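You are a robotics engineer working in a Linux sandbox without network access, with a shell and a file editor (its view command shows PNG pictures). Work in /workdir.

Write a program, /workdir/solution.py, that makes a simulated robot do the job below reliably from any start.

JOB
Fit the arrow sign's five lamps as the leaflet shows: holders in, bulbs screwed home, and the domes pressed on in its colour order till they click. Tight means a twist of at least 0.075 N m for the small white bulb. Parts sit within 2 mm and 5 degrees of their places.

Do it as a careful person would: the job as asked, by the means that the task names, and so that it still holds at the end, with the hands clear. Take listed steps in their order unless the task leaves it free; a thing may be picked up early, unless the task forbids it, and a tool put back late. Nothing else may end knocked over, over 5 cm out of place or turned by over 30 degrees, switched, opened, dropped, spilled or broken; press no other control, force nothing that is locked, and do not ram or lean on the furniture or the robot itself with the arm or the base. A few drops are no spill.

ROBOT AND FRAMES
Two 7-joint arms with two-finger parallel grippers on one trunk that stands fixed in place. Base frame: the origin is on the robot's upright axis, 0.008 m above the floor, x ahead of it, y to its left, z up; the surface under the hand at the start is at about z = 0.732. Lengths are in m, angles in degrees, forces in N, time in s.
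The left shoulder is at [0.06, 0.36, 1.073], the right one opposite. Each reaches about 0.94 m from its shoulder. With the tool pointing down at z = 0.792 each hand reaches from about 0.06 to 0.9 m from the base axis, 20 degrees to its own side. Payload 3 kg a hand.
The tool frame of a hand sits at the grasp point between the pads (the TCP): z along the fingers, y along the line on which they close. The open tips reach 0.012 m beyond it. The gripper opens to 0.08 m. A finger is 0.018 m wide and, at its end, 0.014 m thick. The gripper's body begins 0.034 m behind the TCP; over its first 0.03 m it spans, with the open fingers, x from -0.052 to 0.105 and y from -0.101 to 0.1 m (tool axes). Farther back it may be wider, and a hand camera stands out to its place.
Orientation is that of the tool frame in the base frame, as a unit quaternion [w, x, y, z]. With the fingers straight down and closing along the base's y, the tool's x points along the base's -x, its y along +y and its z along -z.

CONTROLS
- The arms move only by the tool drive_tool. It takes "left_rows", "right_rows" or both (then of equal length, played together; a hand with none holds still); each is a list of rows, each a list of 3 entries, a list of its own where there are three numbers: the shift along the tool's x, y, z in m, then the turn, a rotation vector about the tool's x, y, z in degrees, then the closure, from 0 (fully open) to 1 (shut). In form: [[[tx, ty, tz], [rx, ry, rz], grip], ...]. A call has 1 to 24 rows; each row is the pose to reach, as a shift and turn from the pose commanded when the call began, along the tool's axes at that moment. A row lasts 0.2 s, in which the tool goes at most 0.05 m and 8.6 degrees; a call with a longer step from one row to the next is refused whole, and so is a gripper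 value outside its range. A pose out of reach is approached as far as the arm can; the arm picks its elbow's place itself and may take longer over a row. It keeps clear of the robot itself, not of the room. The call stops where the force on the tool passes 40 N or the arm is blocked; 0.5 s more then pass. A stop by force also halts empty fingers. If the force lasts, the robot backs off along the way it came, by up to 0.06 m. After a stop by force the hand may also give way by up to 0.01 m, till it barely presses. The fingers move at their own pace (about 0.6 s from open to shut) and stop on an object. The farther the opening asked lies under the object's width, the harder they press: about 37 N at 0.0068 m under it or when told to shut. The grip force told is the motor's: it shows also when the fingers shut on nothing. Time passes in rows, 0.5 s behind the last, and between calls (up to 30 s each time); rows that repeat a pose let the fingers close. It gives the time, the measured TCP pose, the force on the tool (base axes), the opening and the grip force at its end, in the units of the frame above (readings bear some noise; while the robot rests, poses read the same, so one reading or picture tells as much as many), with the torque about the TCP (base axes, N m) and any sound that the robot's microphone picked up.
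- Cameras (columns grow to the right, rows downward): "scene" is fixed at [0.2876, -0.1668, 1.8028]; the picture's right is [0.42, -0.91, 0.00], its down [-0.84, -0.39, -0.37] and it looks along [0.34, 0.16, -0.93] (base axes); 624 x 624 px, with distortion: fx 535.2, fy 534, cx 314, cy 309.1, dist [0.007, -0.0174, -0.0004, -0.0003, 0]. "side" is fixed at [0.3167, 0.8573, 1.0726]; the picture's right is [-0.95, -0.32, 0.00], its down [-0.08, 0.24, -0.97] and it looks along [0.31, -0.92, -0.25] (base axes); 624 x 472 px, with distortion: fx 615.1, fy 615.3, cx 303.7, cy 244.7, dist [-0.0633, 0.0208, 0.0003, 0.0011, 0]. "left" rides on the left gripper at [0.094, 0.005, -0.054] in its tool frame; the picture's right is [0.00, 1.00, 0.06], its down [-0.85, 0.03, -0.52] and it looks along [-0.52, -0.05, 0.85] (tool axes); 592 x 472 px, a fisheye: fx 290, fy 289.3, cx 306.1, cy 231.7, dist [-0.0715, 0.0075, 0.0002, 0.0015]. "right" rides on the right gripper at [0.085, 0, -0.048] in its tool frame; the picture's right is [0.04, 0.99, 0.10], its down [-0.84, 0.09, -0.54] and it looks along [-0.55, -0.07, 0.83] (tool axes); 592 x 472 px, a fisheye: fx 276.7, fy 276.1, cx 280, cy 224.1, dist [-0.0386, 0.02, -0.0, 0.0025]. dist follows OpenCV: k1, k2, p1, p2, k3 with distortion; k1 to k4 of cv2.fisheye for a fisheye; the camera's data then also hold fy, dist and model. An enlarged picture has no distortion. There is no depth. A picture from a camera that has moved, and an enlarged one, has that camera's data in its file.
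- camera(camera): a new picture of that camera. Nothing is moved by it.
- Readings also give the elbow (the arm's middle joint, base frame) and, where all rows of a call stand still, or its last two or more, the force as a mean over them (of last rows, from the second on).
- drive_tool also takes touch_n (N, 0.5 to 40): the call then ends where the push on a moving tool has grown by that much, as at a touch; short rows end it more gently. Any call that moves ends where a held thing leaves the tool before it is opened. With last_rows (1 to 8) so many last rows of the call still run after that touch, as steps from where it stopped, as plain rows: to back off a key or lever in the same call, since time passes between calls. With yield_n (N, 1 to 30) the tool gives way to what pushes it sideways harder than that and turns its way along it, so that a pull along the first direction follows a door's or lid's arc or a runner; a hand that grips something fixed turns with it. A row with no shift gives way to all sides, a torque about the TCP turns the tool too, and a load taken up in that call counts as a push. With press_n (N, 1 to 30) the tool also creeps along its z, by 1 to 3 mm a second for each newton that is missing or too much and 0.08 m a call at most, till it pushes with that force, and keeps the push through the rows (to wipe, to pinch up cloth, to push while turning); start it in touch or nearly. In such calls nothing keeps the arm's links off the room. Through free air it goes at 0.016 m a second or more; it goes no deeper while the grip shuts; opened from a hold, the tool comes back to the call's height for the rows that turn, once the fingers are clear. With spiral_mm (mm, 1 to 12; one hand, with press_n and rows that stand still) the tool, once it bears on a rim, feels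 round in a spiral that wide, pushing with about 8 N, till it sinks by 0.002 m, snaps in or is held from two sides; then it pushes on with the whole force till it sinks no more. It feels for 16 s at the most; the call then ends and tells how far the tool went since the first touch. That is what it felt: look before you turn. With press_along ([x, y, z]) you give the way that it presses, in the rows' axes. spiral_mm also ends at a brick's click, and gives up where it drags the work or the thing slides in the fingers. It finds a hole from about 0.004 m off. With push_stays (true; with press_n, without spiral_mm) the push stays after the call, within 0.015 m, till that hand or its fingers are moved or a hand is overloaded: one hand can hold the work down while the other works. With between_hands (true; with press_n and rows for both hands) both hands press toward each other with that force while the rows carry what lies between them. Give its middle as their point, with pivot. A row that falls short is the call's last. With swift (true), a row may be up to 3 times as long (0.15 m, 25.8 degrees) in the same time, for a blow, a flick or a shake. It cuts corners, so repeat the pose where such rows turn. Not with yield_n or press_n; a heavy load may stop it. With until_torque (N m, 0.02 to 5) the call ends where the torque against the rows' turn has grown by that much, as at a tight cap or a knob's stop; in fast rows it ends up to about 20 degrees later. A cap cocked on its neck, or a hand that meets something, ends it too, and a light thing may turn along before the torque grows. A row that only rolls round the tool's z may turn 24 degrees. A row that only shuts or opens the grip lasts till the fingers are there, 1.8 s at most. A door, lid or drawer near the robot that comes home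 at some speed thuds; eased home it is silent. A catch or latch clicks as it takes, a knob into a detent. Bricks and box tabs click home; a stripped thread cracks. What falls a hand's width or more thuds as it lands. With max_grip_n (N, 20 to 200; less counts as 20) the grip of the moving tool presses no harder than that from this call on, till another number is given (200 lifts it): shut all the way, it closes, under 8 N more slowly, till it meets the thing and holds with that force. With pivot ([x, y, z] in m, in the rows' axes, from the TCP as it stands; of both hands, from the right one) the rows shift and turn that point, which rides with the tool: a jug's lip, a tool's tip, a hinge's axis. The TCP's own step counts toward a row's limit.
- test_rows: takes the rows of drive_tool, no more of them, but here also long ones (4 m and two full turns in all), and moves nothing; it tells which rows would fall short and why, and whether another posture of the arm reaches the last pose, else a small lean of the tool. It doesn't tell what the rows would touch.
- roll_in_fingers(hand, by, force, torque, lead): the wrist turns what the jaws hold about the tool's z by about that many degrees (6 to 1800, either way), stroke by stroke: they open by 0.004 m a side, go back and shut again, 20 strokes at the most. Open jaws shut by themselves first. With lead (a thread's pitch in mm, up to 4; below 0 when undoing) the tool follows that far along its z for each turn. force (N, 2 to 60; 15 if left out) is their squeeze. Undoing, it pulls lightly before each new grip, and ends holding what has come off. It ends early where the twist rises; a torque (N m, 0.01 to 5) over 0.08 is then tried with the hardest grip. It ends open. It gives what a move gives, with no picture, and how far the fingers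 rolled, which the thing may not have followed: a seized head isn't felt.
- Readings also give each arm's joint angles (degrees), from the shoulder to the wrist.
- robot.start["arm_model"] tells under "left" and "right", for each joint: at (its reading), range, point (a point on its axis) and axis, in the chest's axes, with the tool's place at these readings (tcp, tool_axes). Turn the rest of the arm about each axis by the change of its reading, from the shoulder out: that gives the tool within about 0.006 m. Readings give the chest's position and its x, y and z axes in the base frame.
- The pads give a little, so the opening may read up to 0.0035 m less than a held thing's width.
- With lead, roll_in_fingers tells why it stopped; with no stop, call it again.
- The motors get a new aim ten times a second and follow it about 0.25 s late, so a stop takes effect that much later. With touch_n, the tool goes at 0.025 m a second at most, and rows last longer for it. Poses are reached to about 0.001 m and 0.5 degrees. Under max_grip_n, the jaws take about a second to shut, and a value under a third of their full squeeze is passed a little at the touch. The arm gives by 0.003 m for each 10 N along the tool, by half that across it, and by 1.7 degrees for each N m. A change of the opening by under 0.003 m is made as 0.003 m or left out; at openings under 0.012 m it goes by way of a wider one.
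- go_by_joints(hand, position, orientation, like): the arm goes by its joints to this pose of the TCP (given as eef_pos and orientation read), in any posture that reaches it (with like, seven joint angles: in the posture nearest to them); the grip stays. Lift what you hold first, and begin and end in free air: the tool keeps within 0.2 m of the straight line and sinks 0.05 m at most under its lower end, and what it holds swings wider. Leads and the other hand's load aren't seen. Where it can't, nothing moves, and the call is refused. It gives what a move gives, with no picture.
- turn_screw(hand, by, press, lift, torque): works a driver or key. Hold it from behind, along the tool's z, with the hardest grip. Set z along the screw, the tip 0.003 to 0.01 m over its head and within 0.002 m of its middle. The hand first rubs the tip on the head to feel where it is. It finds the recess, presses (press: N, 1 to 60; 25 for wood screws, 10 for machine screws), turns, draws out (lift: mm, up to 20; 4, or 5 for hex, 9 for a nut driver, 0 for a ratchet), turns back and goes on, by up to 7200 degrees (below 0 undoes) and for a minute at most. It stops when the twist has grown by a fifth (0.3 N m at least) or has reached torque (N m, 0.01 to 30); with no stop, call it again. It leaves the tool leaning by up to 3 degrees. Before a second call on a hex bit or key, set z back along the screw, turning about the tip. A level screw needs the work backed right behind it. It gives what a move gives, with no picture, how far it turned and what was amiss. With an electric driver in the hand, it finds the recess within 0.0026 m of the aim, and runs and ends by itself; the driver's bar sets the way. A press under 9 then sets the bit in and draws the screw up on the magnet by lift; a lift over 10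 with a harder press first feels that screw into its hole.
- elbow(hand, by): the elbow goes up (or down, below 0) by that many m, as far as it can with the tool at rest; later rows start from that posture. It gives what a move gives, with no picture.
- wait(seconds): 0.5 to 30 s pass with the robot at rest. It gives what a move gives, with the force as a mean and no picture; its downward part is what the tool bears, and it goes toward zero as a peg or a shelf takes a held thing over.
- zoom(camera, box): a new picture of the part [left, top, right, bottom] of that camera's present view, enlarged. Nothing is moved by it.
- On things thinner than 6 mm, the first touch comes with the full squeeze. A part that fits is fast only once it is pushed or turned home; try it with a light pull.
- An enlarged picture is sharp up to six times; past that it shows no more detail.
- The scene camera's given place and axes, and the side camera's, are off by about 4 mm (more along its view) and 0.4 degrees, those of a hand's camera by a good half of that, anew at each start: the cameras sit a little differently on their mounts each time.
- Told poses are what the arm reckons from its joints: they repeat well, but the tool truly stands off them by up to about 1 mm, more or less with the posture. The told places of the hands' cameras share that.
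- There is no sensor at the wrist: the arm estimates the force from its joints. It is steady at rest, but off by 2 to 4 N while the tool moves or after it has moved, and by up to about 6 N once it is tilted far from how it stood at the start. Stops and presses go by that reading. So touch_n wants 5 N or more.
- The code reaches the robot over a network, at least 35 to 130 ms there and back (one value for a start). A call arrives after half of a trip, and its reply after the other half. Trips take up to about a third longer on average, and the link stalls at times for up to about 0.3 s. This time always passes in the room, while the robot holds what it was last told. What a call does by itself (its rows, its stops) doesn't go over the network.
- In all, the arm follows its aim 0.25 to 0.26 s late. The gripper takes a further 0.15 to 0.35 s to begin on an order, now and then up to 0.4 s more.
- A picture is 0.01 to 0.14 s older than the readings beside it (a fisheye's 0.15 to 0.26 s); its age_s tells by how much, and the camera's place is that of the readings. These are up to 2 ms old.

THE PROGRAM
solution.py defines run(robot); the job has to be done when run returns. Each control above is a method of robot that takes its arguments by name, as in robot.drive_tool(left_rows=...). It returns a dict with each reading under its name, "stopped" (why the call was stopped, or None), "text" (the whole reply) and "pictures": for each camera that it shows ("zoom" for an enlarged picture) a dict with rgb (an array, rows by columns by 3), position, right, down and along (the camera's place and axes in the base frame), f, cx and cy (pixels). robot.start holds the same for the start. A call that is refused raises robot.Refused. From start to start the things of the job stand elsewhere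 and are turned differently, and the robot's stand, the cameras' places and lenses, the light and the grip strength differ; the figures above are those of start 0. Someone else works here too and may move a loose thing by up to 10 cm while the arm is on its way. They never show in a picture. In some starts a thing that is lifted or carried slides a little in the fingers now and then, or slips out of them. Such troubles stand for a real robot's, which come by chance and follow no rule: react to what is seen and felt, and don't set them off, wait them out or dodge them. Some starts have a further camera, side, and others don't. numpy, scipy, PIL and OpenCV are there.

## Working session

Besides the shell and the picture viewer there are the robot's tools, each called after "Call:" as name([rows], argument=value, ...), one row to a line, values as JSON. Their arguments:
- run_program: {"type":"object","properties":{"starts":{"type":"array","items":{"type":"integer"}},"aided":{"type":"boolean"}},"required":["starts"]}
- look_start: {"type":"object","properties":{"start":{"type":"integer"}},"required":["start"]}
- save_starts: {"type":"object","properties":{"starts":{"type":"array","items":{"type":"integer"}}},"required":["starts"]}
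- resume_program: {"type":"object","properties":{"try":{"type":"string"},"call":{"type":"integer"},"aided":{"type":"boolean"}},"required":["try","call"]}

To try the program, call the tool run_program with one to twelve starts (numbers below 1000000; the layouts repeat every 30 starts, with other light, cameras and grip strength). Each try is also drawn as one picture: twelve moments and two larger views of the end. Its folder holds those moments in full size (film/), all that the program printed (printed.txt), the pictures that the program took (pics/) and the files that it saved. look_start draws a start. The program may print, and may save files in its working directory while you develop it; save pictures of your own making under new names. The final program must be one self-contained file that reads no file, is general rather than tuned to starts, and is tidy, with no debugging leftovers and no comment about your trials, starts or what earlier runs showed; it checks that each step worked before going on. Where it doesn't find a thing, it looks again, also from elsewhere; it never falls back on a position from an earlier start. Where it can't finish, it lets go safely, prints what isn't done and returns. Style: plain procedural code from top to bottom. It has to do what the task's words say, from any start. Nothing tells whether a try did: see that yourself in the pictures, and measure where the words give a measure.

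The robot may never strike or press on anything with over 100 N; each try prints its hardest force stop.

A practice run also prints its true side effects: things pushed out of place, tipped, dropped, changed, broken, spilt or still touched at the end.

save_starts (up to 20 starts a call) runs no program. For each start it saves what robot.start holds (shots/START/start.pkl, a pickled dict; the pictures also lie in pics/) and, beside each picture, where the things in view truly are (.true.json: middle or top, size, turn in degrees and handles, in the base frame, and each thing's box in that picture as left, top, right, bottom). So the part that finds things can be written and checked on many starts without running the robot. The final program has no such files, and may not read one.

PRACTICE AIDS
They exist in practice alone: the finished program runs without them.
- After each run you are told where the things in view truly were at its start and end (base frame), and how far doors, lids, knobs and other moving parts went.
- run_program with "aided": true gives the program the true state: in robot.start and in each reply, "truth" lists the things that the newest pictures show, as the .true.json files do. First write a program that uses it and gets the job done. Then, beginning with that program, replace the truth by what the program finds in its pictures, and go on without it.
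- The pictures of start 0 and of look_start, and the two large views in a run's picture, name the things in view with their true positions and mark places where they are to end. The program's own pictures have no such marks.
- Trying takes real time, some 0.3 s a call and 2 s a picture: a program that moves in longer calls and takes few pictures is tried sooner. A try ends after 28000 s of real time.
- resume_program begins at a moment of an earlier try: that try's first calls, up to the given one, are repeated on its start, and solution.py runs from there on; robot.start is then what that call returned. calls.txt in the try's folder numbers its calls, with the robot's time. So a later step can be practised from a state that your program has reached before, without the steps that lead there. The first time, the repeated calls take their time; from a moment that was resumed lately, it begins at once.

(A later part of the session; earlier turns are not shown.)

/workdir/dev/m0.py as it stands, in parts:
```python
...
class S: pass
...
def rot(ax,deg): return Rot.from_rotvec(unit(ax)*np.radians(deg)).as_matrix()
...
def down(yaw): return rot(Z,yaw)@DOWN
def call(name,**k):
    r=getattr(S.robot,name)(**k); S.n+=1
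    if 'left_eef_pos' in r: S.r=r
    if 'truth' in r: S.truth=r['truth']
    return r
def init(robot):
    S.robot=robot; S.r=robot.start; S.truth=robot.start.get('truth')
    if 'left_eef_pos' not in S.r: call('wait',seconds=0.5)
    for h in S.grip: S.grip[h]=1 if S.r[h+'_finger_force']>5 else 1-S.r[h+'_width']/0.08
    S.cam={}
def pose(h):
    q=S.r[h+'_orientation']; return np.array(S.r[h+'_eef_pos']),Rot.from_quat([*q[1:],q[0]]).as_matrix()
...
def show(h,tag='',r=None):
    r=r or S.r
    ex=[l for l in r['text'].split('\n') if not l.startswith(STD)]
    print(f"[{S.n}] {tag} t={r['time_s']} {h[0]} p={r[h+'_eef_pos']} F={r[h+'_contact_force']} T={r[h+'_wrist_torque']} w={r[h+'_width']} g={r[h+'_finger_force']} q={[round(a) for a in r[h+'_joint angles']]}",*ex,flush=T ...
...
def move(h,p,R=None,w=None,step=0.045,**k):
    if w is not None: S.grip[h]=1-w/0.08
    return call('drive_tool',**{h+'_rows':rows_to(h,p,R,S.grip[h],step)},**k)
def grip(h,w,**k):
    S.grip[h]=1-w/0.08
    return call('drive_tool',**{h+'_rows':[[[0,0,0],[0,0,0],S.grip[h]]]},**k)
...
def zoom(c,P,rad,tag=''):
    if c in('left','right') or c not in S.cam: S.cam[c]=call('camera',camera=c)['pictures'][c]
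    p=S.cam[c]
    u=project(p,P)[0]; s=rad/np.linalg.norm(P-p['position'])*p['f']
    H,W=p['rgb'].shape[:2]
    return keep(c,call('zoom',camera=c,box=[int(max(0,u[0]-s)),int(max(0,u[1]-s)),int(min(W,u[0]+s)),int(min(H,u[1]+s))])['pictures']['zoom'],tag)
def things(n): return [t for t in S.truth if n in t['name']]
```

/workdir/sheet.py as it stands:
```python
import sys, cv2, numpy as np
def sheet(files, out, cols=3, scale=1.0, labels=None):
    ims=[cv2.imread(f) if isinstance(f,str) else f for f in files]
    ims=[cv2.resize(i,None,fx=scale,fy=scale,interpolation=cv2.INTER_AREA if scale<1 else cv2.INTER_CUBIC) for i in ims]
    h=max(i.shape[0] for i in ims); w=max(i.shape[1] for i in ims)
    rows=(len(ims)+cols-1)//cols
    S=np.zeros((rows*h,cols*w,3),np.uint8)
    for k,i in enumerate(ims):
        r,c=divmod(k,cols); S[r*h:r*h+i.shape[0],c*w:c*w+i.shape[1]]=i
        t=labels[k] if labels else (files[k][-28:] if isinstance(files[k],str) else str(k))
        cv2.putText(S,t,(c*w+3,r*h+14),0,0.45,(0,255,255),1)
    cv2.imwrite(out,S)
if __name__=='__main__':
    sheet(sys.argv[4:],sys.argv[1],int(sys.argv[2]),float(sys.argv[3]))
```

Call:
run_program(starts=[0], aided=true)

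```text
start 0: the program ran to its end; ended at 30 s after 30 calls; force stops 0; side effects: none; picture: runs/005_start0/film.png
truly, at the start (base frame, m): black lamp holder middle [0.614, 0.281, 0.757], turned 161.0 degrees; black lamp holder middle [0.513, 0.173, 0.757], turned 106.0 degrees; black lamp holder middle [0.654, 0.263, 0.757], turned 21.0 degrees; black lamp holder middle [0.785, 0.23, 0.757], turned 162.0 degrees; black lamp holder middle [0.754, 0.051, 0.757], turned -13.0 degrees; small white bulb middle [0.721, 0.29, 0.752], turned 54.0 degrees; yellow lamp dome middle [0.729, -0.19, 0.769], turned 23.0 degrees; small white bulb middle [0.65, 0.379, 0.743], turned 101.0 degrees; red lamp dome middle [0.765, -0.015, 0.769], turned 168.0 degrees; small white bulb middle [0.802, 0.023, 0.752], turned -83.0 degrees; blue lamp dome middle [0.5, -0.349, 0.769], turned -36.0 degrees; small white bulb middle [0.713, -0.104, 0.752], turned -96.0 degrees; yellow lamp dome middle [0.632, -0.436, 0.769], turned -12.0 degrees; small white bulb middle [0.768, -0.105, 0.752], turned -2.0 degrees; green lamp dome middle [0.715, -0.435, 0.769], turned -36.0 degrees; arrow sign body middle [0.58, -0.07, 0.756], turned -93.0 degrees
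truly, at the end (base frame, m): black lamp holder middle [0.614, 0.281, 0.757], turned 161.0 degrees; black lamp holder middle [0.513, 0.173, 0.757], turned 106.0 degrees; black lamp holder middle [0.654, 0.263, 0.757], turned 21.0 degrees; black lamp holder middle [0.785, 0.23, 0.757], turned 162.0 degrees; black lamp holder middle [0.754, 0.051, 0.757], turned -13.0 degrees; small white bulb middle [0.721, 0.29, 0.752], turned 54.0 degrees; yellow lamp dome middle [0.729, -0.19, 0.769], turned 23.0 degrees; small white bulb middle [0.65, 0.379, 0.743], turned 101.0 degrees; red lamp dome middle [0.765, -0.015, 0.769], turned 168.0 degrees; small white bulb middle [0.802, 0.023, 0.752], turned -83.0 degrees; blue lamp dome middle [0.5, -0.349, 0.769], turned -36.0 degrees; small white bulb middle [0.713, -0.104, 0.752], turned -96.0 degrees; yellow lamp dome middle [0.632, -0.436, 0.769], turned -12.0 degrees; small white bulb middle [0.768, -0.105, 0.752], turned -2.0 degrees; green lamp dome middle [0.715, -0.435, 0.769], turned -36.0 degrees; arrow sign body middle [0.58, -0.07, 0.756], turned -93.0 degrees
row 1: the arm is stretched; short by 0.051 m and 4.0 degrees; no clear posture reaches the last pose from here)
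40 [ 0.58801485 -0.25964292 -0.76604444] left hand would fall short: row 1 (row 1: the arm is stretched; short by 0.036 m and 4.0 degrees; no clear posture reaches the last pose from here)
[17] reach t=11.2 l p=[0.8011, 0.0398, 0.8725] F=[-0.7, 0.5, 1.0] T=[-0.05, -0.05, -0.09] w=0.0302 g=0.0 q=[22, 72, 3, 31, -2, 76, 1] left hand out of reach, approached as far as the arm can: row 8 (row 8: the arm is stretched; short by 0.024 m and 2.0 degrees)
0.8073148394523664 [ 0.00156878 -0.00235217 -0.999996  ]
[18]  t=13.6 l p=[0.5994, 0.2504, 0.9006] F=[0.3, 0.0, 0.3] T=[0.14, -0.18, -0.13] w=0.0302 g=0.0 q=[14, 15, -3, 127, 1, 38, 11]
[19] reach t=16.4 l p=[0.8568, 0.0121, 0.8696] F=[-0.6, -0.2, 2.4] T=[-0.02, -0.13, -0.17] w=0.0302 g=0.2 q=[23, 76, 3, 32, -4, 53, 2] left hand out of reach, approached as far as the arm can: row 9 (row 9: the arm is stretched; short by 0.011 m and 1.0 degrees)
0.8694392733250551 [ 0.30759683 -0.12954596 -0.9426569 ]
[20]  t=19.7 l p=[0.6011, 0.2492, 0.9011] F=[0.8, 0.2, 1.0] T=[-0.05, 0.17, -0.17] w=0.0302 g=0.0 q=[17, 15, -6, 127, 2, 38, 10]
[[-2.22044605e-16  1.00000000e+00  0.00000000e+00]
 [ 7.07106781e-01  1.57009246e-16 -7.07106781e-01]
 [-7.07106781e-01 -1.57009246e-16 -7.07106781e-01]] [[-2.22044605e-16 -1.00000000e+00  0.00000000e+00]
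 [-7.07106781e-01  1.57009246e-16  7.07106781e-01]
 [-7.07106781e-01  1.57009246e-16 -7.07106781e-01]]
[21] A t=23.4 l p=[0.5213, 0.0012, 0.8991] F=[0.9, -0.9, 1.1] T=[0.23, 0.08, -0.21] w=0.0132 g=0.1 q=[-5, 22, 40, 128, 69, 26, -122]
[22] B [ 0.52       -0.08485281  0.98485281] t=26.4 r p=[0.5199, -0.0849, 0.9851] F=[-0.2, -1.0, 0.2] T=[0.26, 0.01, -0.01] w=0.0399 g=0.1 q=[49, 2, -27, 135, 68, 46, -119]
[23] B [ 0.52       -0.04242641  0.94242641] t=27.3 r p=[0.5196, -0.0419, 0.9416] F=[-1.2, 0.1, -0.1] T=[0.0, -0.12, -0.04] w=0.0399 g=0.1 q=[51, 10, -23, 132, 77, 44, -123]
[24] B [ 0.52       -0.02828427  0.92828427] t=28.1 r p=[0.5205, -0.029, 0.9289] F=[-1.5, -1.0, -1.5] T=[0.3, -0.16, -0.1] w=0.0399 g=0.1 q=[51, 13, -22, 130, 79, 43, -124]
[25] B [ 0.52      -0.0212132  0.9212132] t=28.8 r p=[0.52, -0.0215, 0.9211] F=[-0.8, -1.8, 0.3] T=[0.35, 0.15, 0.04] w=0.0399 g=0.0 q=[51, 14, -22, 130, 81, 43, -126]
[26] B [ 0.52       -0.01697056  0.91697056] t=29.6 r p=[0.5198, -0.0171, 0.9174] F=[-0.9, 0.0, -1.5] T=[0.32, 0.07, 0.2] w=0.0399 g=0.0 q=[51, 15, -21, 129, 83, 43, -126]
```

```bash
cd /workdir; head -8 runs/005_start0/printed.txt | cut -c1-250; cat > pk.py <<'E'
import sys,pickle,glob,cv2
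from sheet import sheet
d=glob.glob(f'runs/{sys.argv[1]}_*')[0]
cols=int(sys.argv[2]); sc=float(sys.argv[3])
fs=sorted(glob.glob(d+'/p*.pkl'))
if len(sys.argv)>4:
    idx=[]
    for a in sys.argv[4:]:
        if '-' in a: x,y=map(int,a.split('-')); idx+=range(x,y+1)
        else: idx.append(int(a))
    fs=[f for f in fs if int(f.split('/p')[-1][:-4]) in idx]
P=[pickle.load(open(f,'rb')) for f in fs]
sheet([p['rgb'][...,::-1].copy() for p in P],'tmp/a.png',cols,sc,[f.split('/')[-1][:-4]+' '+p['cam']+' '+p['tag'] for f,p in zip(fs,P)])
E
python3 pk.py 005 3 1
```

```text
[2]  t=3.1 l p=[0.4996, 0.3, 0.9504] F=[0.3, -0.9, 1.4] T=[0.17, -0.13, -0.24] w=0.08 g=0.1 q=[6, -7, 2, 147, 1, 40, 26]
[6]  t=6.0 l p=[0.5002, 0.2992, 0.9501] F=[-1.0, 0.5, 0.2] T=[-0.14, -0.07, -0.14] w=0.0302 g=0.0 q=[11, -7, -3, 146, -1, 40, -62]
[11]  t=8.5 l p=[0.5997, 0.2511, 0.8997] F=[-0.1, 0.3, 1.9] T=[-0.12, -0.08, -0.11] w=0.0302 g=0.0 q=[15, 15, -4, 127, 2, 38, 10]
0 [ 0.  0. -1.] left hand would fall short: row 1 (row 1: the arm is stretched; short by 0.129 m and 7.0 degrees; no clear posture reaches the last pose from here)
10 [ 0.15885139 -0.07014217 -0.98480775] left hand would fall short: row 1 (row 1: the arm is stretched; short by 0.102 m and 6.0 degrees; no clear posture reaches the last pose from here)
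20 [ 0.31287617 -0.13815311 -0.93969262] left hand would fall short: row 1 (row 1: the arm is stretched; short by 0.074 m and 6.0 degrees; no clear posture reaches the last pose from here)
30 [ 0.45739436 -0.20196634 -0.8660254 ] left hand would fall short: row 1 (row 1: the arm is stretched; short by 0.051 m and 4.0 degrees; no clear posture reaches the last pose from here)
40 [ 0.58801485 -0.25964292 -0.76604444] left hand would fall short: row 1 (row 1: the arm is stretched; short by 0.036 m and 4.0 degrees; no clear posture reaches the last pose from here)
```

View /workdir/tmp/a.png

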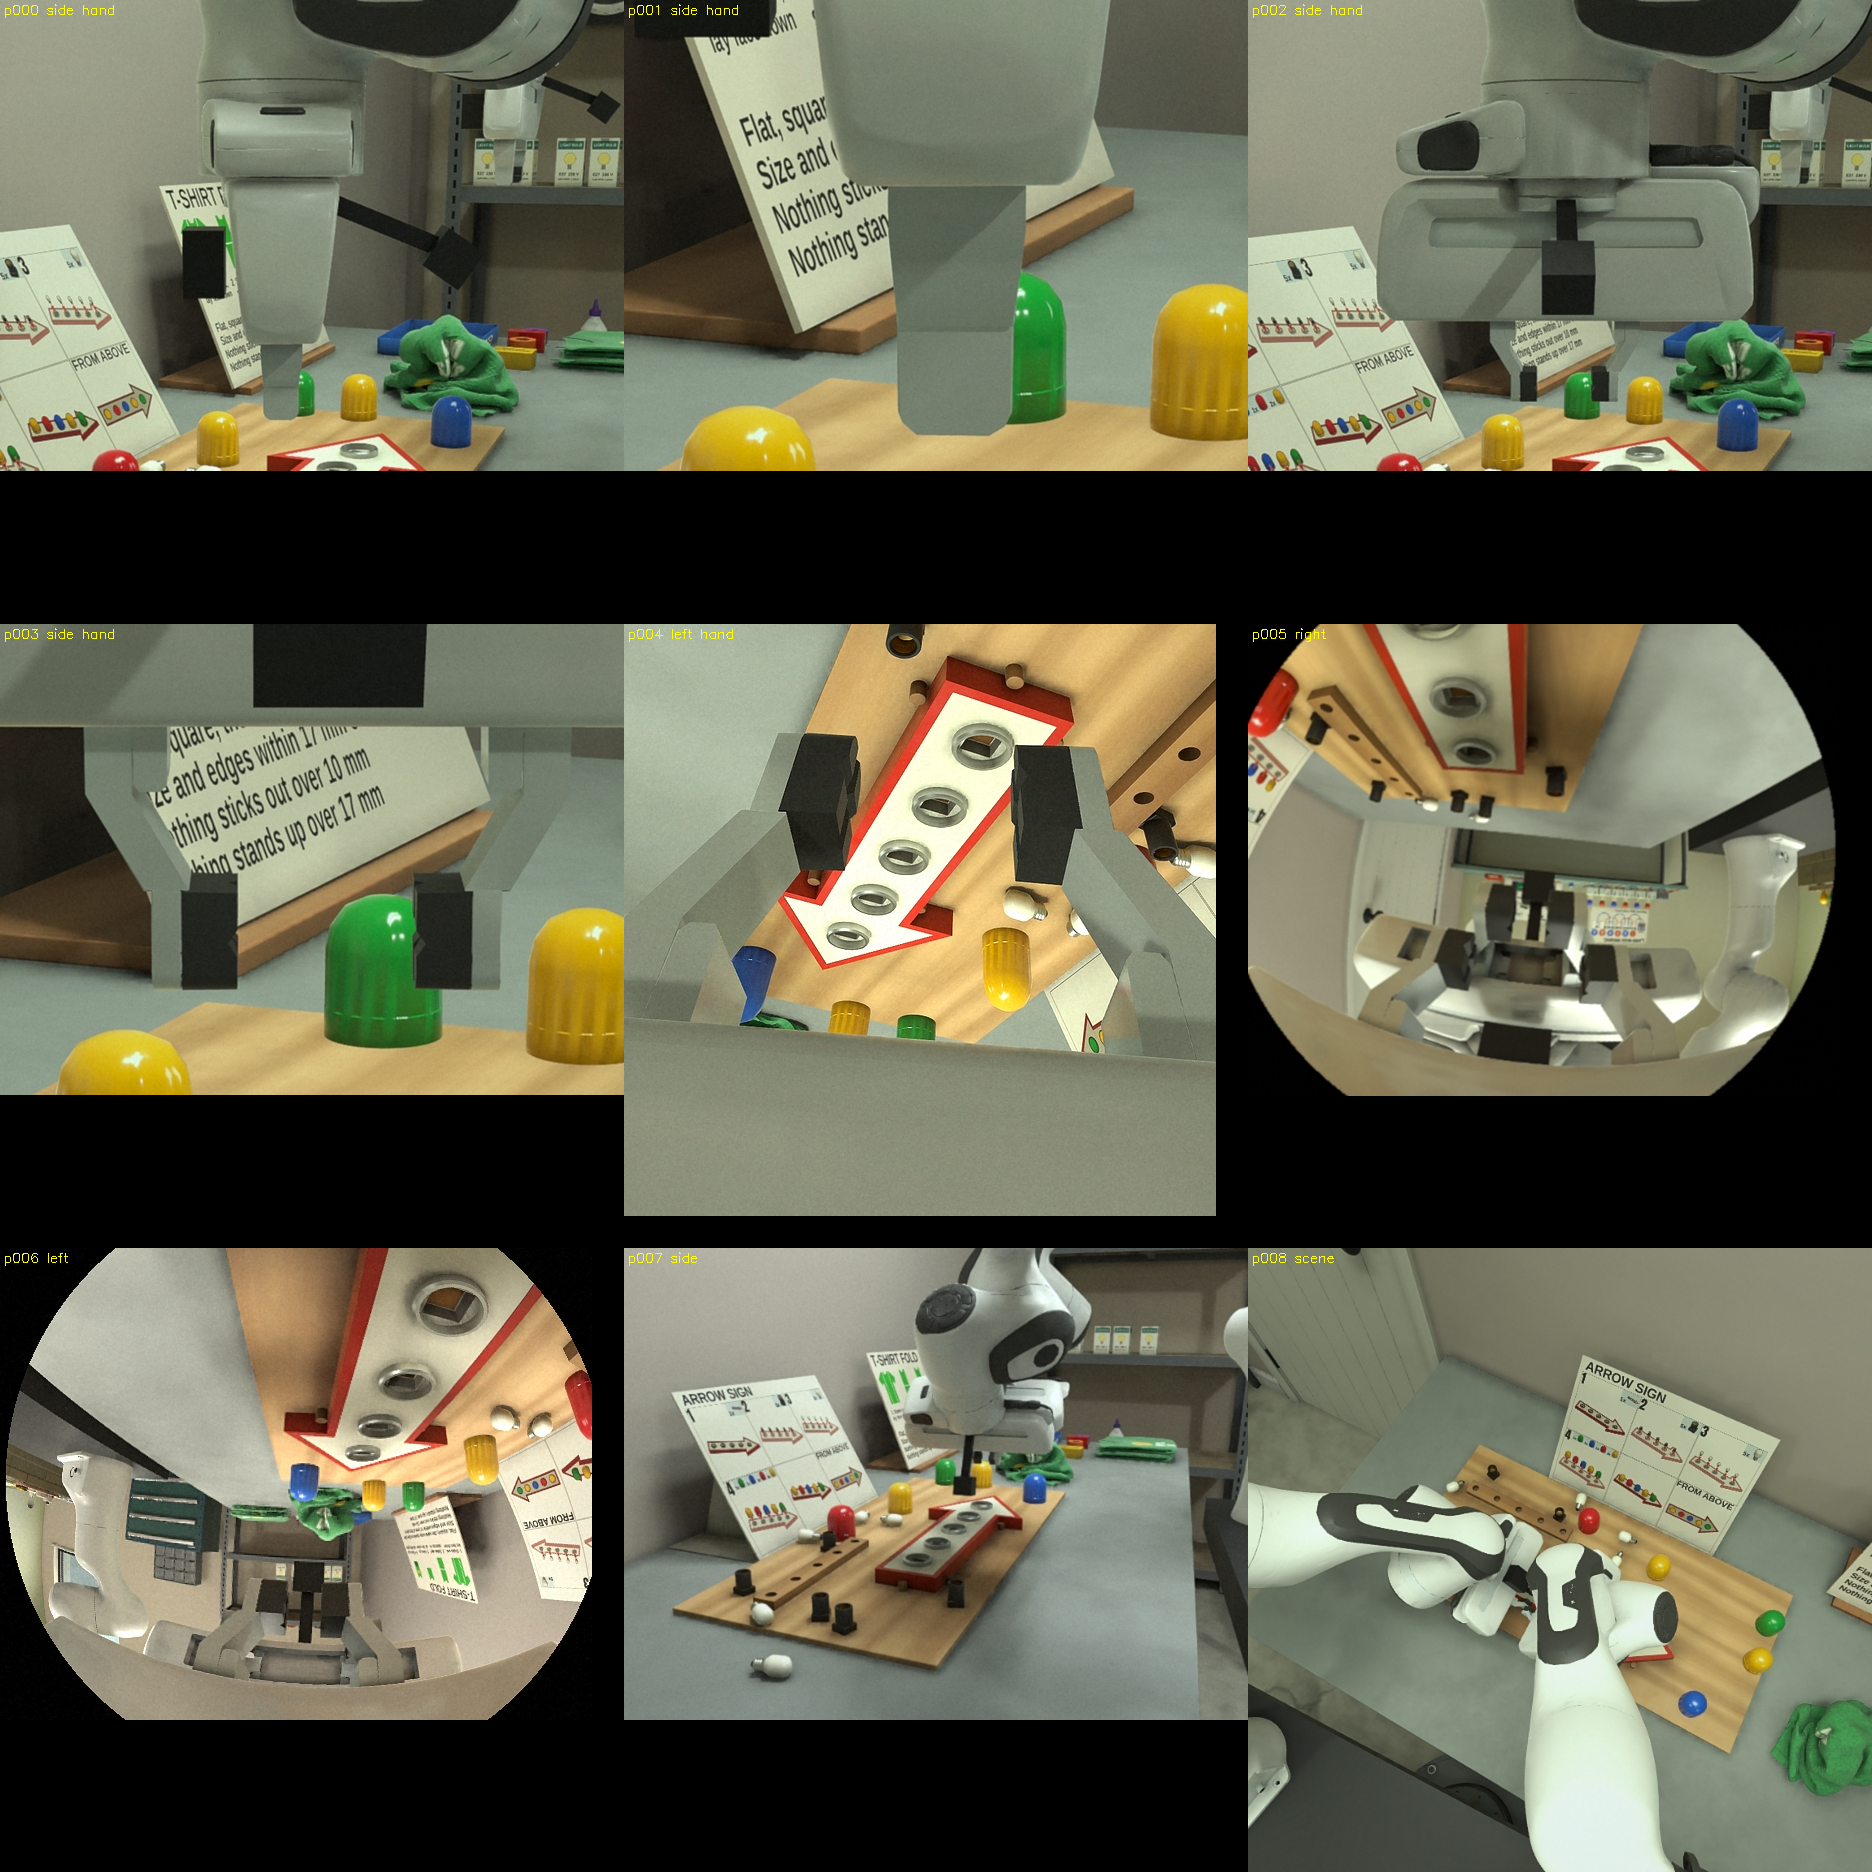

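```bash
cd /workdir; python3 - <<'E'
import json,numpy as np
def hit(f,u,z):
    p=json.load(open(f)); d=np.array(p['right'])*(u[0]-p['cx'])/p['f']+np.array(p['down'])*(u[1]-p['cy'])/p['f']+np.array(p['along'])
    o=np.array(p['position']); return o+d*(z-o[2])/d[2]
c=np.array([0.58,-0.07]); a=np.radians(-93); ex=np.array([np.cos(a),np.sin(a)]); ey=np.array([-ex[1],ex[0]])
def loc(P): return np.round([(P[:2]-c)@ex,(P[:2]-c)@ey],4), np.round(P,4)
d='runs/004_start0/pics/'
for u in [(110,369),(350,387)]: print(loc(hit(d+'008_zoom.json',u,0.770)))
print(loc(hit(d+'011_zoom.json',(303,342),0.770)))
for u in [(490,232),(500,534),(465,265),(474,508),(317,346),(392,351),(397,428),(321,423)]: print(loc(hit(d+'008_zoom.json',u,0.763)))
E
cat > dev/e2.py <<'E'
def look_pose(h,P,dist,yaw,tilt=0):
    p=S.robot.start['pictures'][h]; q=S.robot.start[h+'_orientation']; R0=Rot.from_quat([*q[1:],q[0]]).as_matrix()
    off=R0.T@(p['position']-np.array(S.robot.start[h+'_eef_pos']))
    R=down(yaw); v=R@np.array([-np.sin(np.radians(tilt)),0,np.cos(np.radians(tilt))])
    return P-v*dist-R@off,R
def run(robot):
    init(robot)
    move('right',[0.45,-0.35,1.05],down(0))
    t=things('sign')[0]; c=np.array(t['centre']); ex=rot(Z,t['yaw'])[:,0]
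    P=c-0.167*ex; P[2]=0.765
    for yaw,tilt in ((0,0),(0,40),(-90,30),(-180,30)):
        move('left',*look_pose('left',P,0.17,yaw,tilt)); call('wait',seconds=0.5); show('left')
        zoom('left',P,0.03)
    t=things('holder')[1]; P=np.array(t['centre'])
    move('left',*look_pose('left',P,0.17,0,10)); call('wait',seconds=0.5); zoom('left',P,0.025)
    t=things('bulb')[1]; P=np.array(t['centre'])
    move('left',*look_pose('left',P,0.17,0,0)); call('wait',seconds=0.5); zoom('left',P,0.025)
    zoom('side',c-0.167*ex+[0,0,0.01],0.04)
    zoom('side',np.array(things('blue')[0]['centre']),0.04)
E
cat dev/m0.py dev/e2.py > solution.py
```

```text
(array([-0.0995, -0.0021]), array([0.5831, 0.0295, 0.77  ]))
(array([-0.1738, -0.0017]), array([0.5874, 0.1036, 0.77  ]))
(array([ 0.1296, -0.0026]), array([ 0.5707, -0.1993,  0.77  ]))
(array([-0.2171, -0.0463]), array([0.5451, 0.1492, 0.763 ]))
(array([-0.2169,  0.0433]), array([0.6346, 0.1444, 0.763 ]))
(array([-0.2093, -0.0371]), array([0.5539, 0.141 , 0.763 ]))
(array([-0.2087,  0.0352]), array([0.6261, 0.1365, 0.763 ]))
(array([-0.1624, -0.0116]), array([0.5769, 0.0927, 0.763 ]))
(array([-0.1855, -0.0117]), array([0.578 , 0.1159, 0.763 ]))
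(array([-0.1852,  0.0113]), array([0.601 , 0.1144, 0.763 ]))
(array([-0.161 ,  0.0114]), array([0.5999, 0.0901, 0.763 ]))
```

Call:
run_program(starts=[0], aided=true)

```text
start 0: the program crashed; ended at 1 s after 1 calls; force stops 0; side effects: none; picture: runs/006_start0/film.png
truly, at the start (base frame, m): black lamp holder middle [0.614, 0.281, 0.757], turned 161.0 degrees; black lamp holder middle [0.513, 0.173, 0.757], turned 106.0 degrees; black lamp holder middle [0.654, 0.263, 0.757], turned 21.0 degrees; black lamp holder middle [0.785, 0.23, 0.757], turned 162.0 degrees; black lamp holder middle [0.754, 0.051, 0.757], turned -13.0 degrees; small white bulb middle [0.721, 0.29, 0.752], turned 54.0 degrees; yellow lamp dome middle [0.729, -0.19, 0.769], turned 23.0 degrees; small white bulb middle [0.65, 0.379, 0.743], turned 101.0 degrees; red lamp dome middle [0.765, -0.015, 0.769], turned 168.0 degrees; small white bulb middle [0.802, 0.023, 0.752], turned -83.0 degrees; blue lamp dome middle [0.5, -0.349, 0.769], turned -36.0 degrees; small white bulb middle [0.713, -0.104, 0.752], turned -96.0 degrees; yellow lamp dome middle [0.632, -0.436, 0.769], turned -12.0 degrees; small white bulb middle [0.768, -0.105, 0.752], turned -2.0 degrees; green lamp dome middle [0.715, -0.435, 0.769], turned -36.0 degrees; arrow sign body middle [0.58, -0.07, 0.756], turned -93.0 degrees
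truly, at the end (base frame, m): black lamp holder middle [0.614, 0.281, 0.757], turned 161.0 degrees; black lamp holder middle [0.513, 0.173, 0.757], turned 106.0 degrees; black lamp holder middle [0.654, 0.263, 0.757], turned 21.0 degrees; black lamp holder middle [0.785, 0.23, 0.757], turned 162.0 degrees; black lamp holder middle [0.754, 0.051, 0.757], turned -13.0 degrees; small white bulb middle [0.721, 0.29, 0.752], turned 54.0 degrees; yellow lamp dome middle [0.729, -0.19, 0.769], turned 23.0 degrees; small white bulb middle [0.65, 0.379, 0.743], turned 101.0 degrees; red lamp dome middle [0.765, -0.015, 0.769], turned 168.0 degrees; small white bulb middle [0.802, 0.023, 0.752], turned -83.0 degrees; blue lamp dome middle [0.5, -0.349, 0.769], turned -36.0 degrees; small white bulb middle [0.713, -0.104, 0.752], turned -96.0 degrees; yellow lamp dome middle [0.632, -0.436, 0.769], turned -12.0 degrees; small white bulb middle [0.768, -0.105, 0.752], turned -2.0 degrees; green lamp dome middle [0.715, -0.435, 0.769], turned -36.0 degrees; green t-shirt middle [0.549, -0.62, 0.764], its own corners (two of the hem, then the upper outer ends) [[0.47, -0.62, 0.734], [0.542, -0.616, 0.734], [0.593, -0.721, 0.734], [0.499, -0.54, 0.734]], the middle of its top edge [0.631, -0.647, 0.737], 21% lying open
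Traceback (most recent call last):
  File "solution.py", line 65, in run
    t=things('sign')[0]; c=np.array(t['centre']); ex=rot(Z,t['yaw'])[:,0]
      ~~~~~~~~~~~~~~^^^
IndexError: list index out of range
```

```bash
cd /workdir; cat >> dev/m0.py <<'E'
def look_pose(h,P,dist,yaw,tilt=0):
    off=np.array([0.094,0.005,-0.054] if h=='left' else [0.085,0,-0.048])
    R=down(yaw); v=R@np.array([-np.sin(np.radians(tilt)),0,np.cos(np.radians(tilt))])
    return P-v*dist-R@off,R
def fine(h,p,R=None):
    move(h,p,R); move(h,p,R)
E
cat > dev/e2.py <<'E'
def run(robot):
    init(robot)
    t=things('sign')[0]; c=np.array(t['centre']); ex=rot(Z,t['yaw'])[:,0]
    move('right',[0.45,-0.35,1.05],down(0))
    P=c-0.174*ex; P[2]=0.765
    for yaw,tilt in ((0,0),(0,40),(-90,30)):
        move('left',*look_pose('left',P,0.17,yaw,tilt)); call('wait',seconds=0.5)
        zoom('left',P,0.03)
    t=things('holder')[1]; Q=np.array(t['centre'])
    move('left',*look_pose('left',Q,0.17,0,10)); call('wait',seconds=0.5); zoom('left',Q,0.025)
    G=np.array([Q[0],Q[1],0.772])
    move('left',G+[0,0,0.04],down(16),w=0.04)
    fine('left',G,down(16)); show('left','at')
    grip('left',0,max_grip_n=40); show('left','grip')
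    move('left',G+[0,0,0.05]); show('left','up')
    zoom('left',pose('left')[0]-[0,0,0.012],0.03)
    G=np.array([P[0],P[1],0.806])
    fine('left',G,down(-3)); show('left','over')
    zoom('left',pose('left')[0]-[0,0,0.025],0.035)
    move('left',G-[0,0,0.04],step=0.002,touch_n=7); show('left','touch')
    zoom('side',P+[0,0,0.01],0.035)
    call('drive_tool',left_rows=[[[0,0,0],[0,0,0],1]]*8,press_n=20,spiral_mm=4); show('left','press')
    zoom('side',P+[0,0,0.01],0.035)
    grip('left',0.03); show('left','open')
    move('left',G+[0,0,0.04]); show('left','up')
    zoom('left',P+[0,0,0.01],0.035)
    print(things('holder')[1])
E
cat dev/m0.py dev/e2.py > solution.py
```

```text
(no output)
```

Call:
run_program(starts=[0], aided=true)

```text
start 0: the program ran to its end; ended at 33 s after 37 calls; force stops 0; side effects: none; picture: runs/007_start0/film.png
truly, at the start (base frame, m): black lamp holder middle [0.614, 0.281, 0.757], turned 161.0 degrees; black lamp holder middle [0.513, 0.173, 0.757], turned 106.0 degrees; black lamp holder middle [0.654, 0.263, 0.757], turned 21.0 degrees; black lamp holder middle [0.785, 0.23, 0.757], turned 162.0 degrees; black lamp holder middle [0.754, 0.051, 0.757], turned -13.0 degrees; small white bulb middle [0.721, 0.29, 0.752], turned 54.0 degrees; yellow lamp dome middle [0.729, -0.19, 0.769], turned 23.0 degrees; small white bulb middle [0.65, 0.379, 0.743], turned 101.0 degrees; red lamp dome middle [0.765, -0.015, 0.769], turned 168.0 degrees; small white bulb middle [0.802, 0.023, 0.752], turned -83.0 degrees; blue lamp dome middle [0.5, -0.349, 0.769], turned -36.0 degrees; small white bulb middle [0.713, -0.104, 0.752], turned -96.0 degrees; yellow lamp dome middle [0.632, -0.436, 0.769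], turned -12.0 degrees; small white bulb middle [0.768, -0.105, 0.752], turned -2.0 degrees; green lamp dome middle [0.715, -0.435, 0.769], turned -36.0 degrees; arrow sign body middle [0.58, -0.07, 0.756], turned -93.0 degrees
truly, at the end (base frame, m): black lamp holder middle [0.615, 0.281, 0.757], turned 161.0 degrees; black lamp holder middle [0.588, 0.103, 0.768], turned 87.0 degrees; black lamp holder middle [0.654, 0.263, 0.757], turned 21.0 degrees; black lamp holder middle [0.785, 0.23, 0.757], turned 162.0 degrees; black lamp holder middle [0.754, 0.051, 0.757], turned -13.0 degrees; small white bulb middle [0.721, 0.29, 0.752], turned 54.0 degrees; yellow lamp dome middle [0.729, -0.19, 0.769], turned 23.0 degrees; small white bulb middle [0.65, 0.379, 0.743], turned 101.0 degrees; red lamp dome middle [0.765, -0.015, 0.769], turned 168.0 degrees; small white bulb middle [0.802, 0.023, 0.752], turned -83.0 degrees; blue lamp dome middle [0.5, -0.349, 0.769], turned -36.0 degrees; small white bulb middle [0.713, -0.104, 0.752], turned -96.0 degrees; yellow lamp dome middle [0.632, -0.436, 0.769], turned -12.0 degrees; small white bulb middle [0.768, -0.105, 0.752], turned -2.0 degrees; green lamp dome middle [0.715, -0.435, 0.769], turned -36.0 degrees; arrow sign body middle [0.58, -0.07, 0.756], turned -93.0 degrees
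[20] at t=17.5 l p=[0.5139, 0.1727, 0.7714] F=[-1.0, 1.2, 2.1] T=[-0.27, -0.07, -0.16] w=0.0399 g=0.1 q=[18, 26, 4, 137, -6, 18, 42]
[21] grip t=18.6 l p=[0.5139, 0.1726, 0.7713] F=[-0.8, 1.2, 2.0] T=[-0.27, -0.07, -0.15] w=0.0199 g=37.2 q=[18, 26, 4, 137, -6, 18, 42]
[22] up t=19.6 l p=[0.5124, 0.1737, 0.8219] F=[1.4, -0.4, 0.5] T=[-0.06, 0.1, -0.15] w=0.0199 g=37.2 q=[17, 18, 5, 139, -4, 23, 41]
[26] over t=21.7 l p=[0.589, 0.1035, 0.8057] F=[-0.6, 1.0, 0.7] T=[-0.16, 0.03, -0.11] w=0.0199 g=36.9 q=[17, 31, 8, 118, -8, 31, 28]
[29] touch t=24.2 l p=[0.5899, 0.1033, 0.793] F=[-0.4, -1.5, 1.8] T=[0.07, -0.09, 0.1] w=0.0199 g=36.8 q=[17, 33, 8, 118, -8, 30, 28] stopped in row 9 (left hand): the force on the tool changed by as much as was asked; the commanded pose now lies on the row's line, as far along as the tool got
[32] press t=30.6 l p=[0.5894, 0.1019, 0.7826] F=[0.5, -1.3, 4.2] T=[0.09, 0.08, -0.01] w=0.0199 g=37.0 q=[18, 35, 8, 117, -8, 30, 29] the left tool went since the first touch: [-0.0008, -0.0014, -0.0101] stopped in row 8 (left hand): it sank and bears again, or is held from two sides; the commanded pose is now the measured one
[34] open t=31.8 l p=[0.5893, 0.1019, 0.7824] F=[0.6, -0.7, 1.9] T=[0.12, 0.1, -0.02] w=0.0298 g=0.0 q=[18, 35, 8, 117, -8, 30, 29]
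[35] up t=32.8 l p=[0.589, 0.1035, 0.8455] F=[0.4, 0.4, 0.1] T=[0.0, -0.09, -0.14] w=0.0298 g=0.0 q=[17, 26, 9, 119, -7, 36, 28]
{'name': 'black lamp holder', 'centre': [0.588, 0.103, 0.768], 'size': [0.022, 0.022, 0.031], 'yaw': 87.0, 'tilt': 0, 'foot_top_z': [0.753, 0.784]}
```

```bash
cd /workdir; python3 pk.py 007 3 1
```

```text
(no output)
```

View /workdir/tmp/a.png

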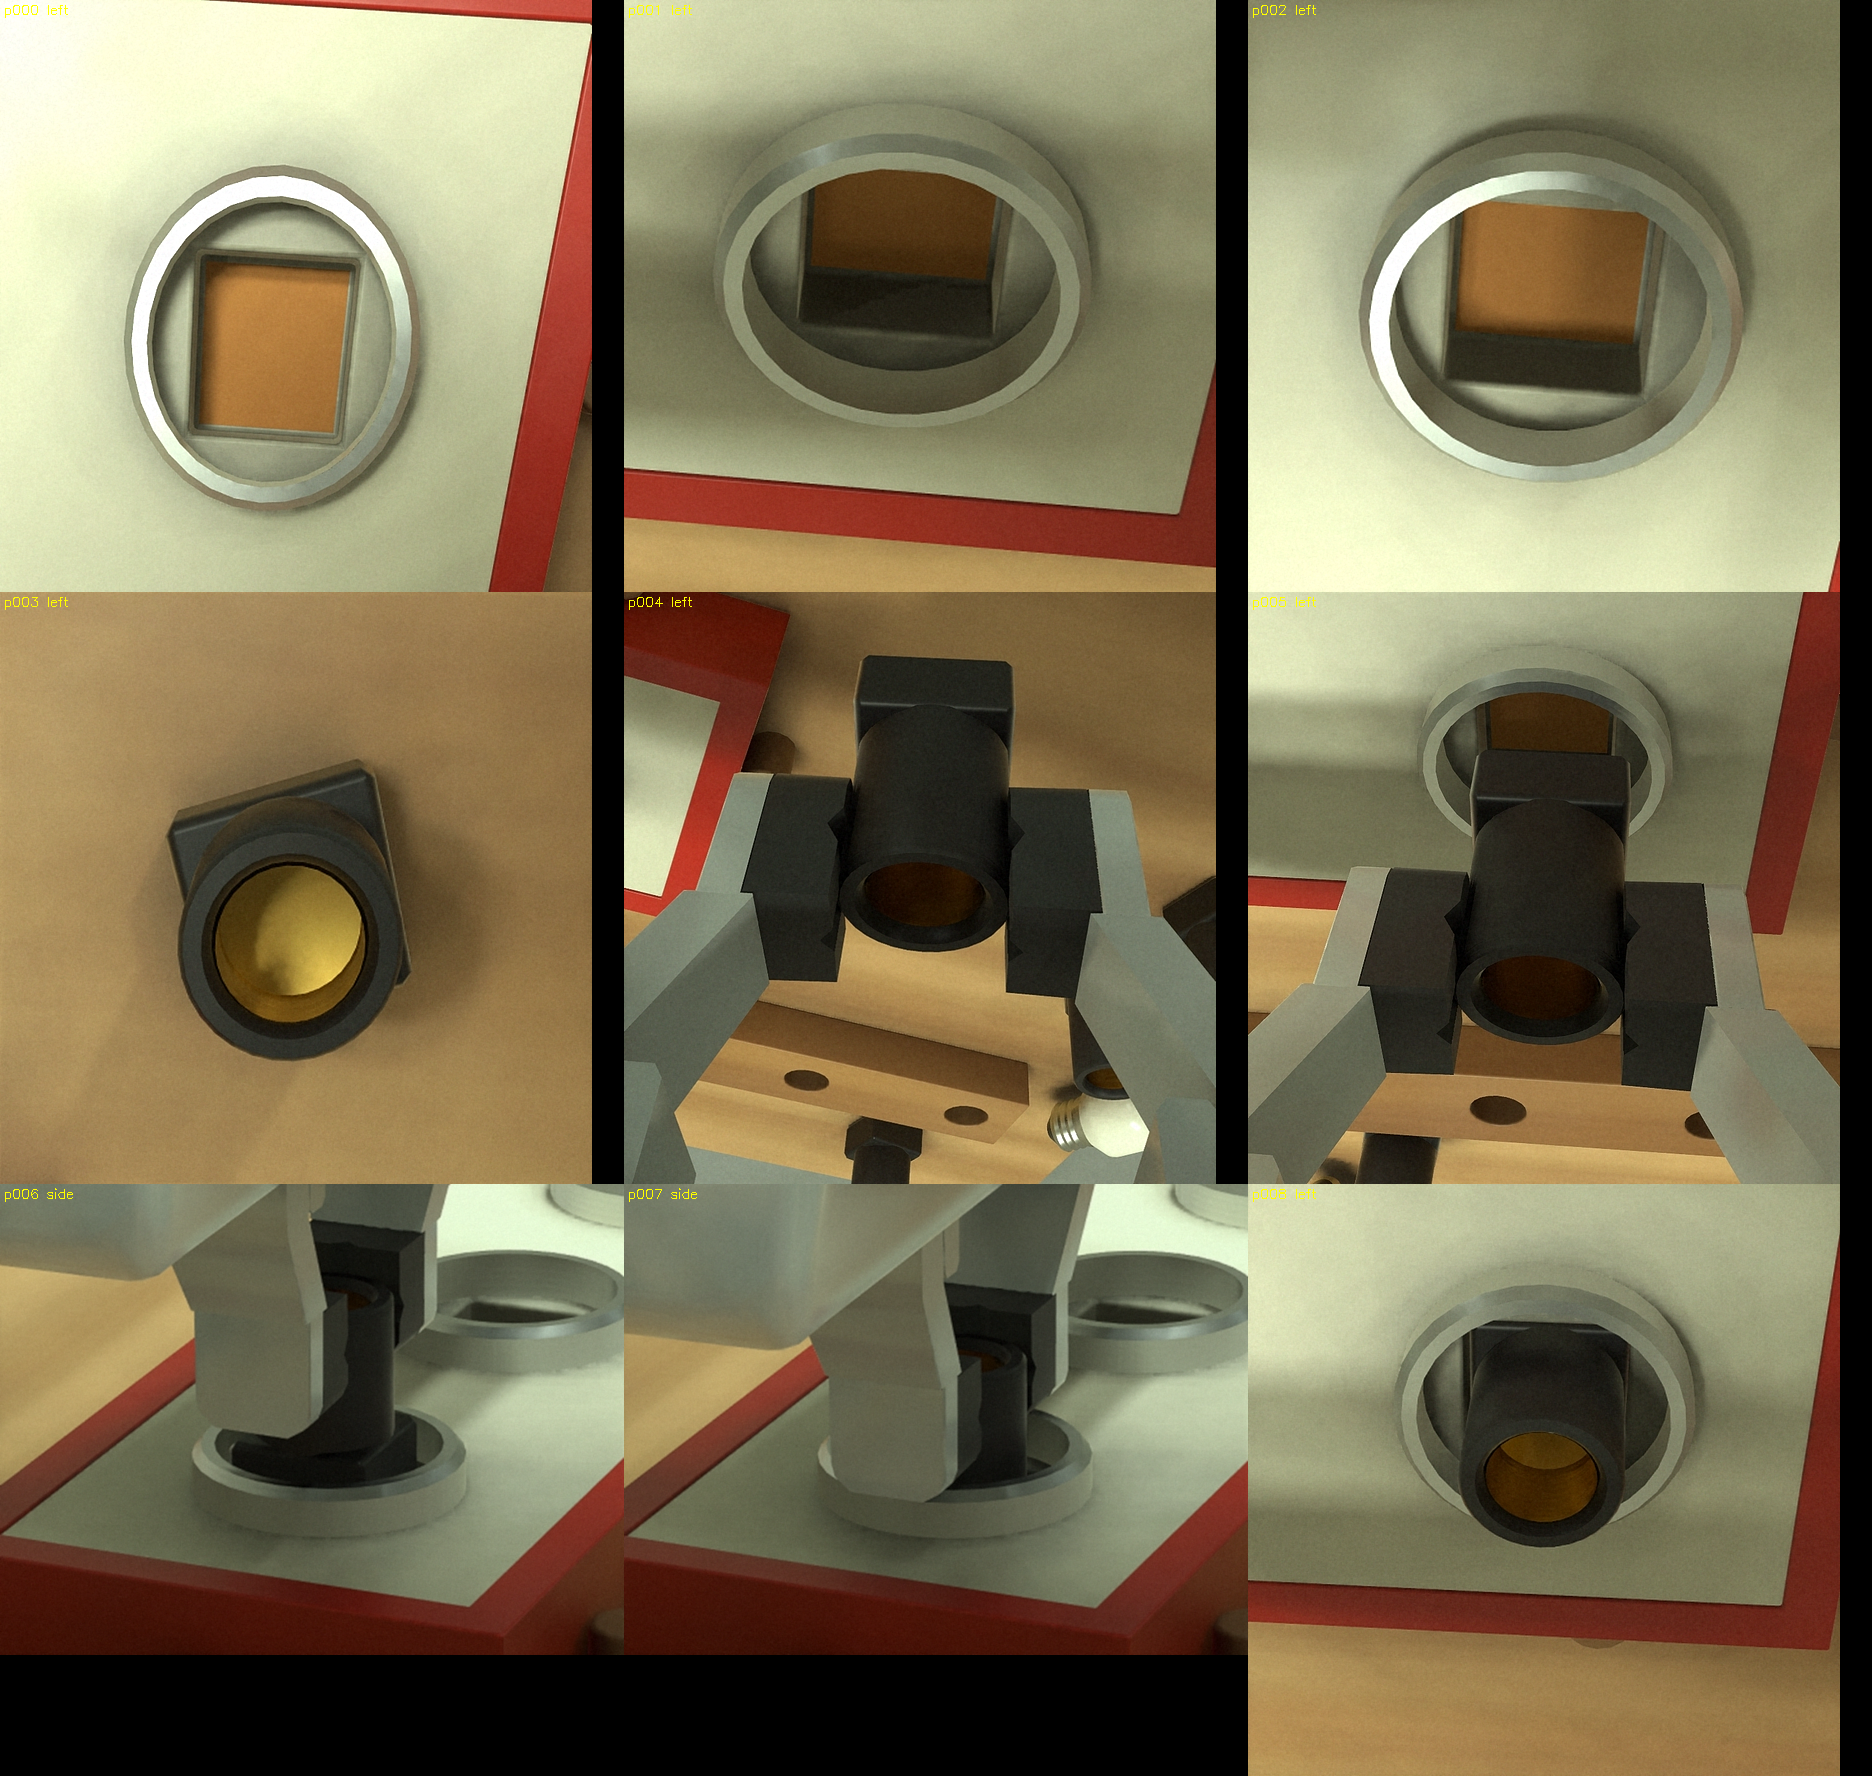

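```bash
cd /workdir; cat > dev/e3.py <<'E'
def run(robot):
    init(robot)
    h='left'
    cmd=pose(h)[0]; R=pose(h)[1]
    for d in ([0,0,0],[0.03,0,0],[0,0,0],[0.001,0,0],[-0.001,0,0],[-0.001,0,0],[0,0.03,0],[0,-0.0005,0],[0,-0.0005,0],[0,0,-0.02],[0,0,0],[0,0,0.001],[-0.03,-0.03,0],[0,0,0]):
        call('drive_tool',left_rows=[[d,[0,0,0],S.grip[h]]]); cmd=cmd+R@d
        e=pose(h)[0]-cmd; e2=Rot.from_matrix(R.T@pose(h)[1]).as_rotvec(degrees=True); call('wait',seconds=0.5)
        print(d,np.round(R.T@e*1000,1),np.round(R.T@(pose(h)[0]-cmd)*1000,1),np.round(e2,2),S.r['left_contact_force'])
    c=np.array([0.65,0.379,0.7435]); u=rot(Z,11)[:,0]
    G=c+u*0.017; G[2]=0.7325+0.0135
    move(h,G+[0,0,0.1],down(-169),w=0.035); show(h)
    move(h,G+[0,0,0.02],down(-169)); move(h,G,down(-169),step=0.01); show(h,'at')
    grip(h,0,max_grip_n=30); show(h,'grip')
    move(h,G+[0,0,0.15]); show(h,'up')
    zoom(h,pose(h)[0]-u*0.015,0.03)
    H=np.array([0.47,0.0,0.90])
    RA=rot([1,0,0],-45)@down(-90); RB=rot([1,0,0],45)@down(90)
    move(h,H,RA); show(h,'A')
    p,R=pose(h); T=p+R@[-0.027,0,0.0025]
    move('right',T-RB[:,2]*0.1,RB,w=0.04); move('right',T-RB[:,2]*0.035,RB); 
    zoom('right',T+RB[:,2]*0.01,0.03); zoom('left',T+RB[:,2]*0.01,0.03)
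    move('right',T,RB,step=0.01); show('right','B')
    grip('right',0,max_grip_n=20); show('right','B grip'); show('left')
    zoom('right',T+RB[:,2]*0.01,0.03); zoom('left',T+RB[:,2]*0.01,0.03)
    grip('left',0.035); move('left',H-RA[:,2]*0.05,RA); 
    zoom('right',T+RB[:,2]*0.01,0.03); zoom('left',T+RB[:,2]*0.01,0.03)
    move('left',[0.42,0.42,1.05],down(-45))
    h='right'
    G=np.array([0.5885,0.1028,0.784+0.031+0.006])
    move(h,G+[0,0,0.04],down(60)); move(h,G,down(60)); show(h,'over')
    move(h,G-[0,0,0.025],step=0.002,touch_n=5); show(h,'touch')
    zoom('side',G-[0,0,0.035],0.035); zoom('right',G-[0,0,0.035],0.035)
    print(things('bulb')[1])
E
cat dev/m0.py dev/e3.py > solution.py
```

```text
(no output)
```

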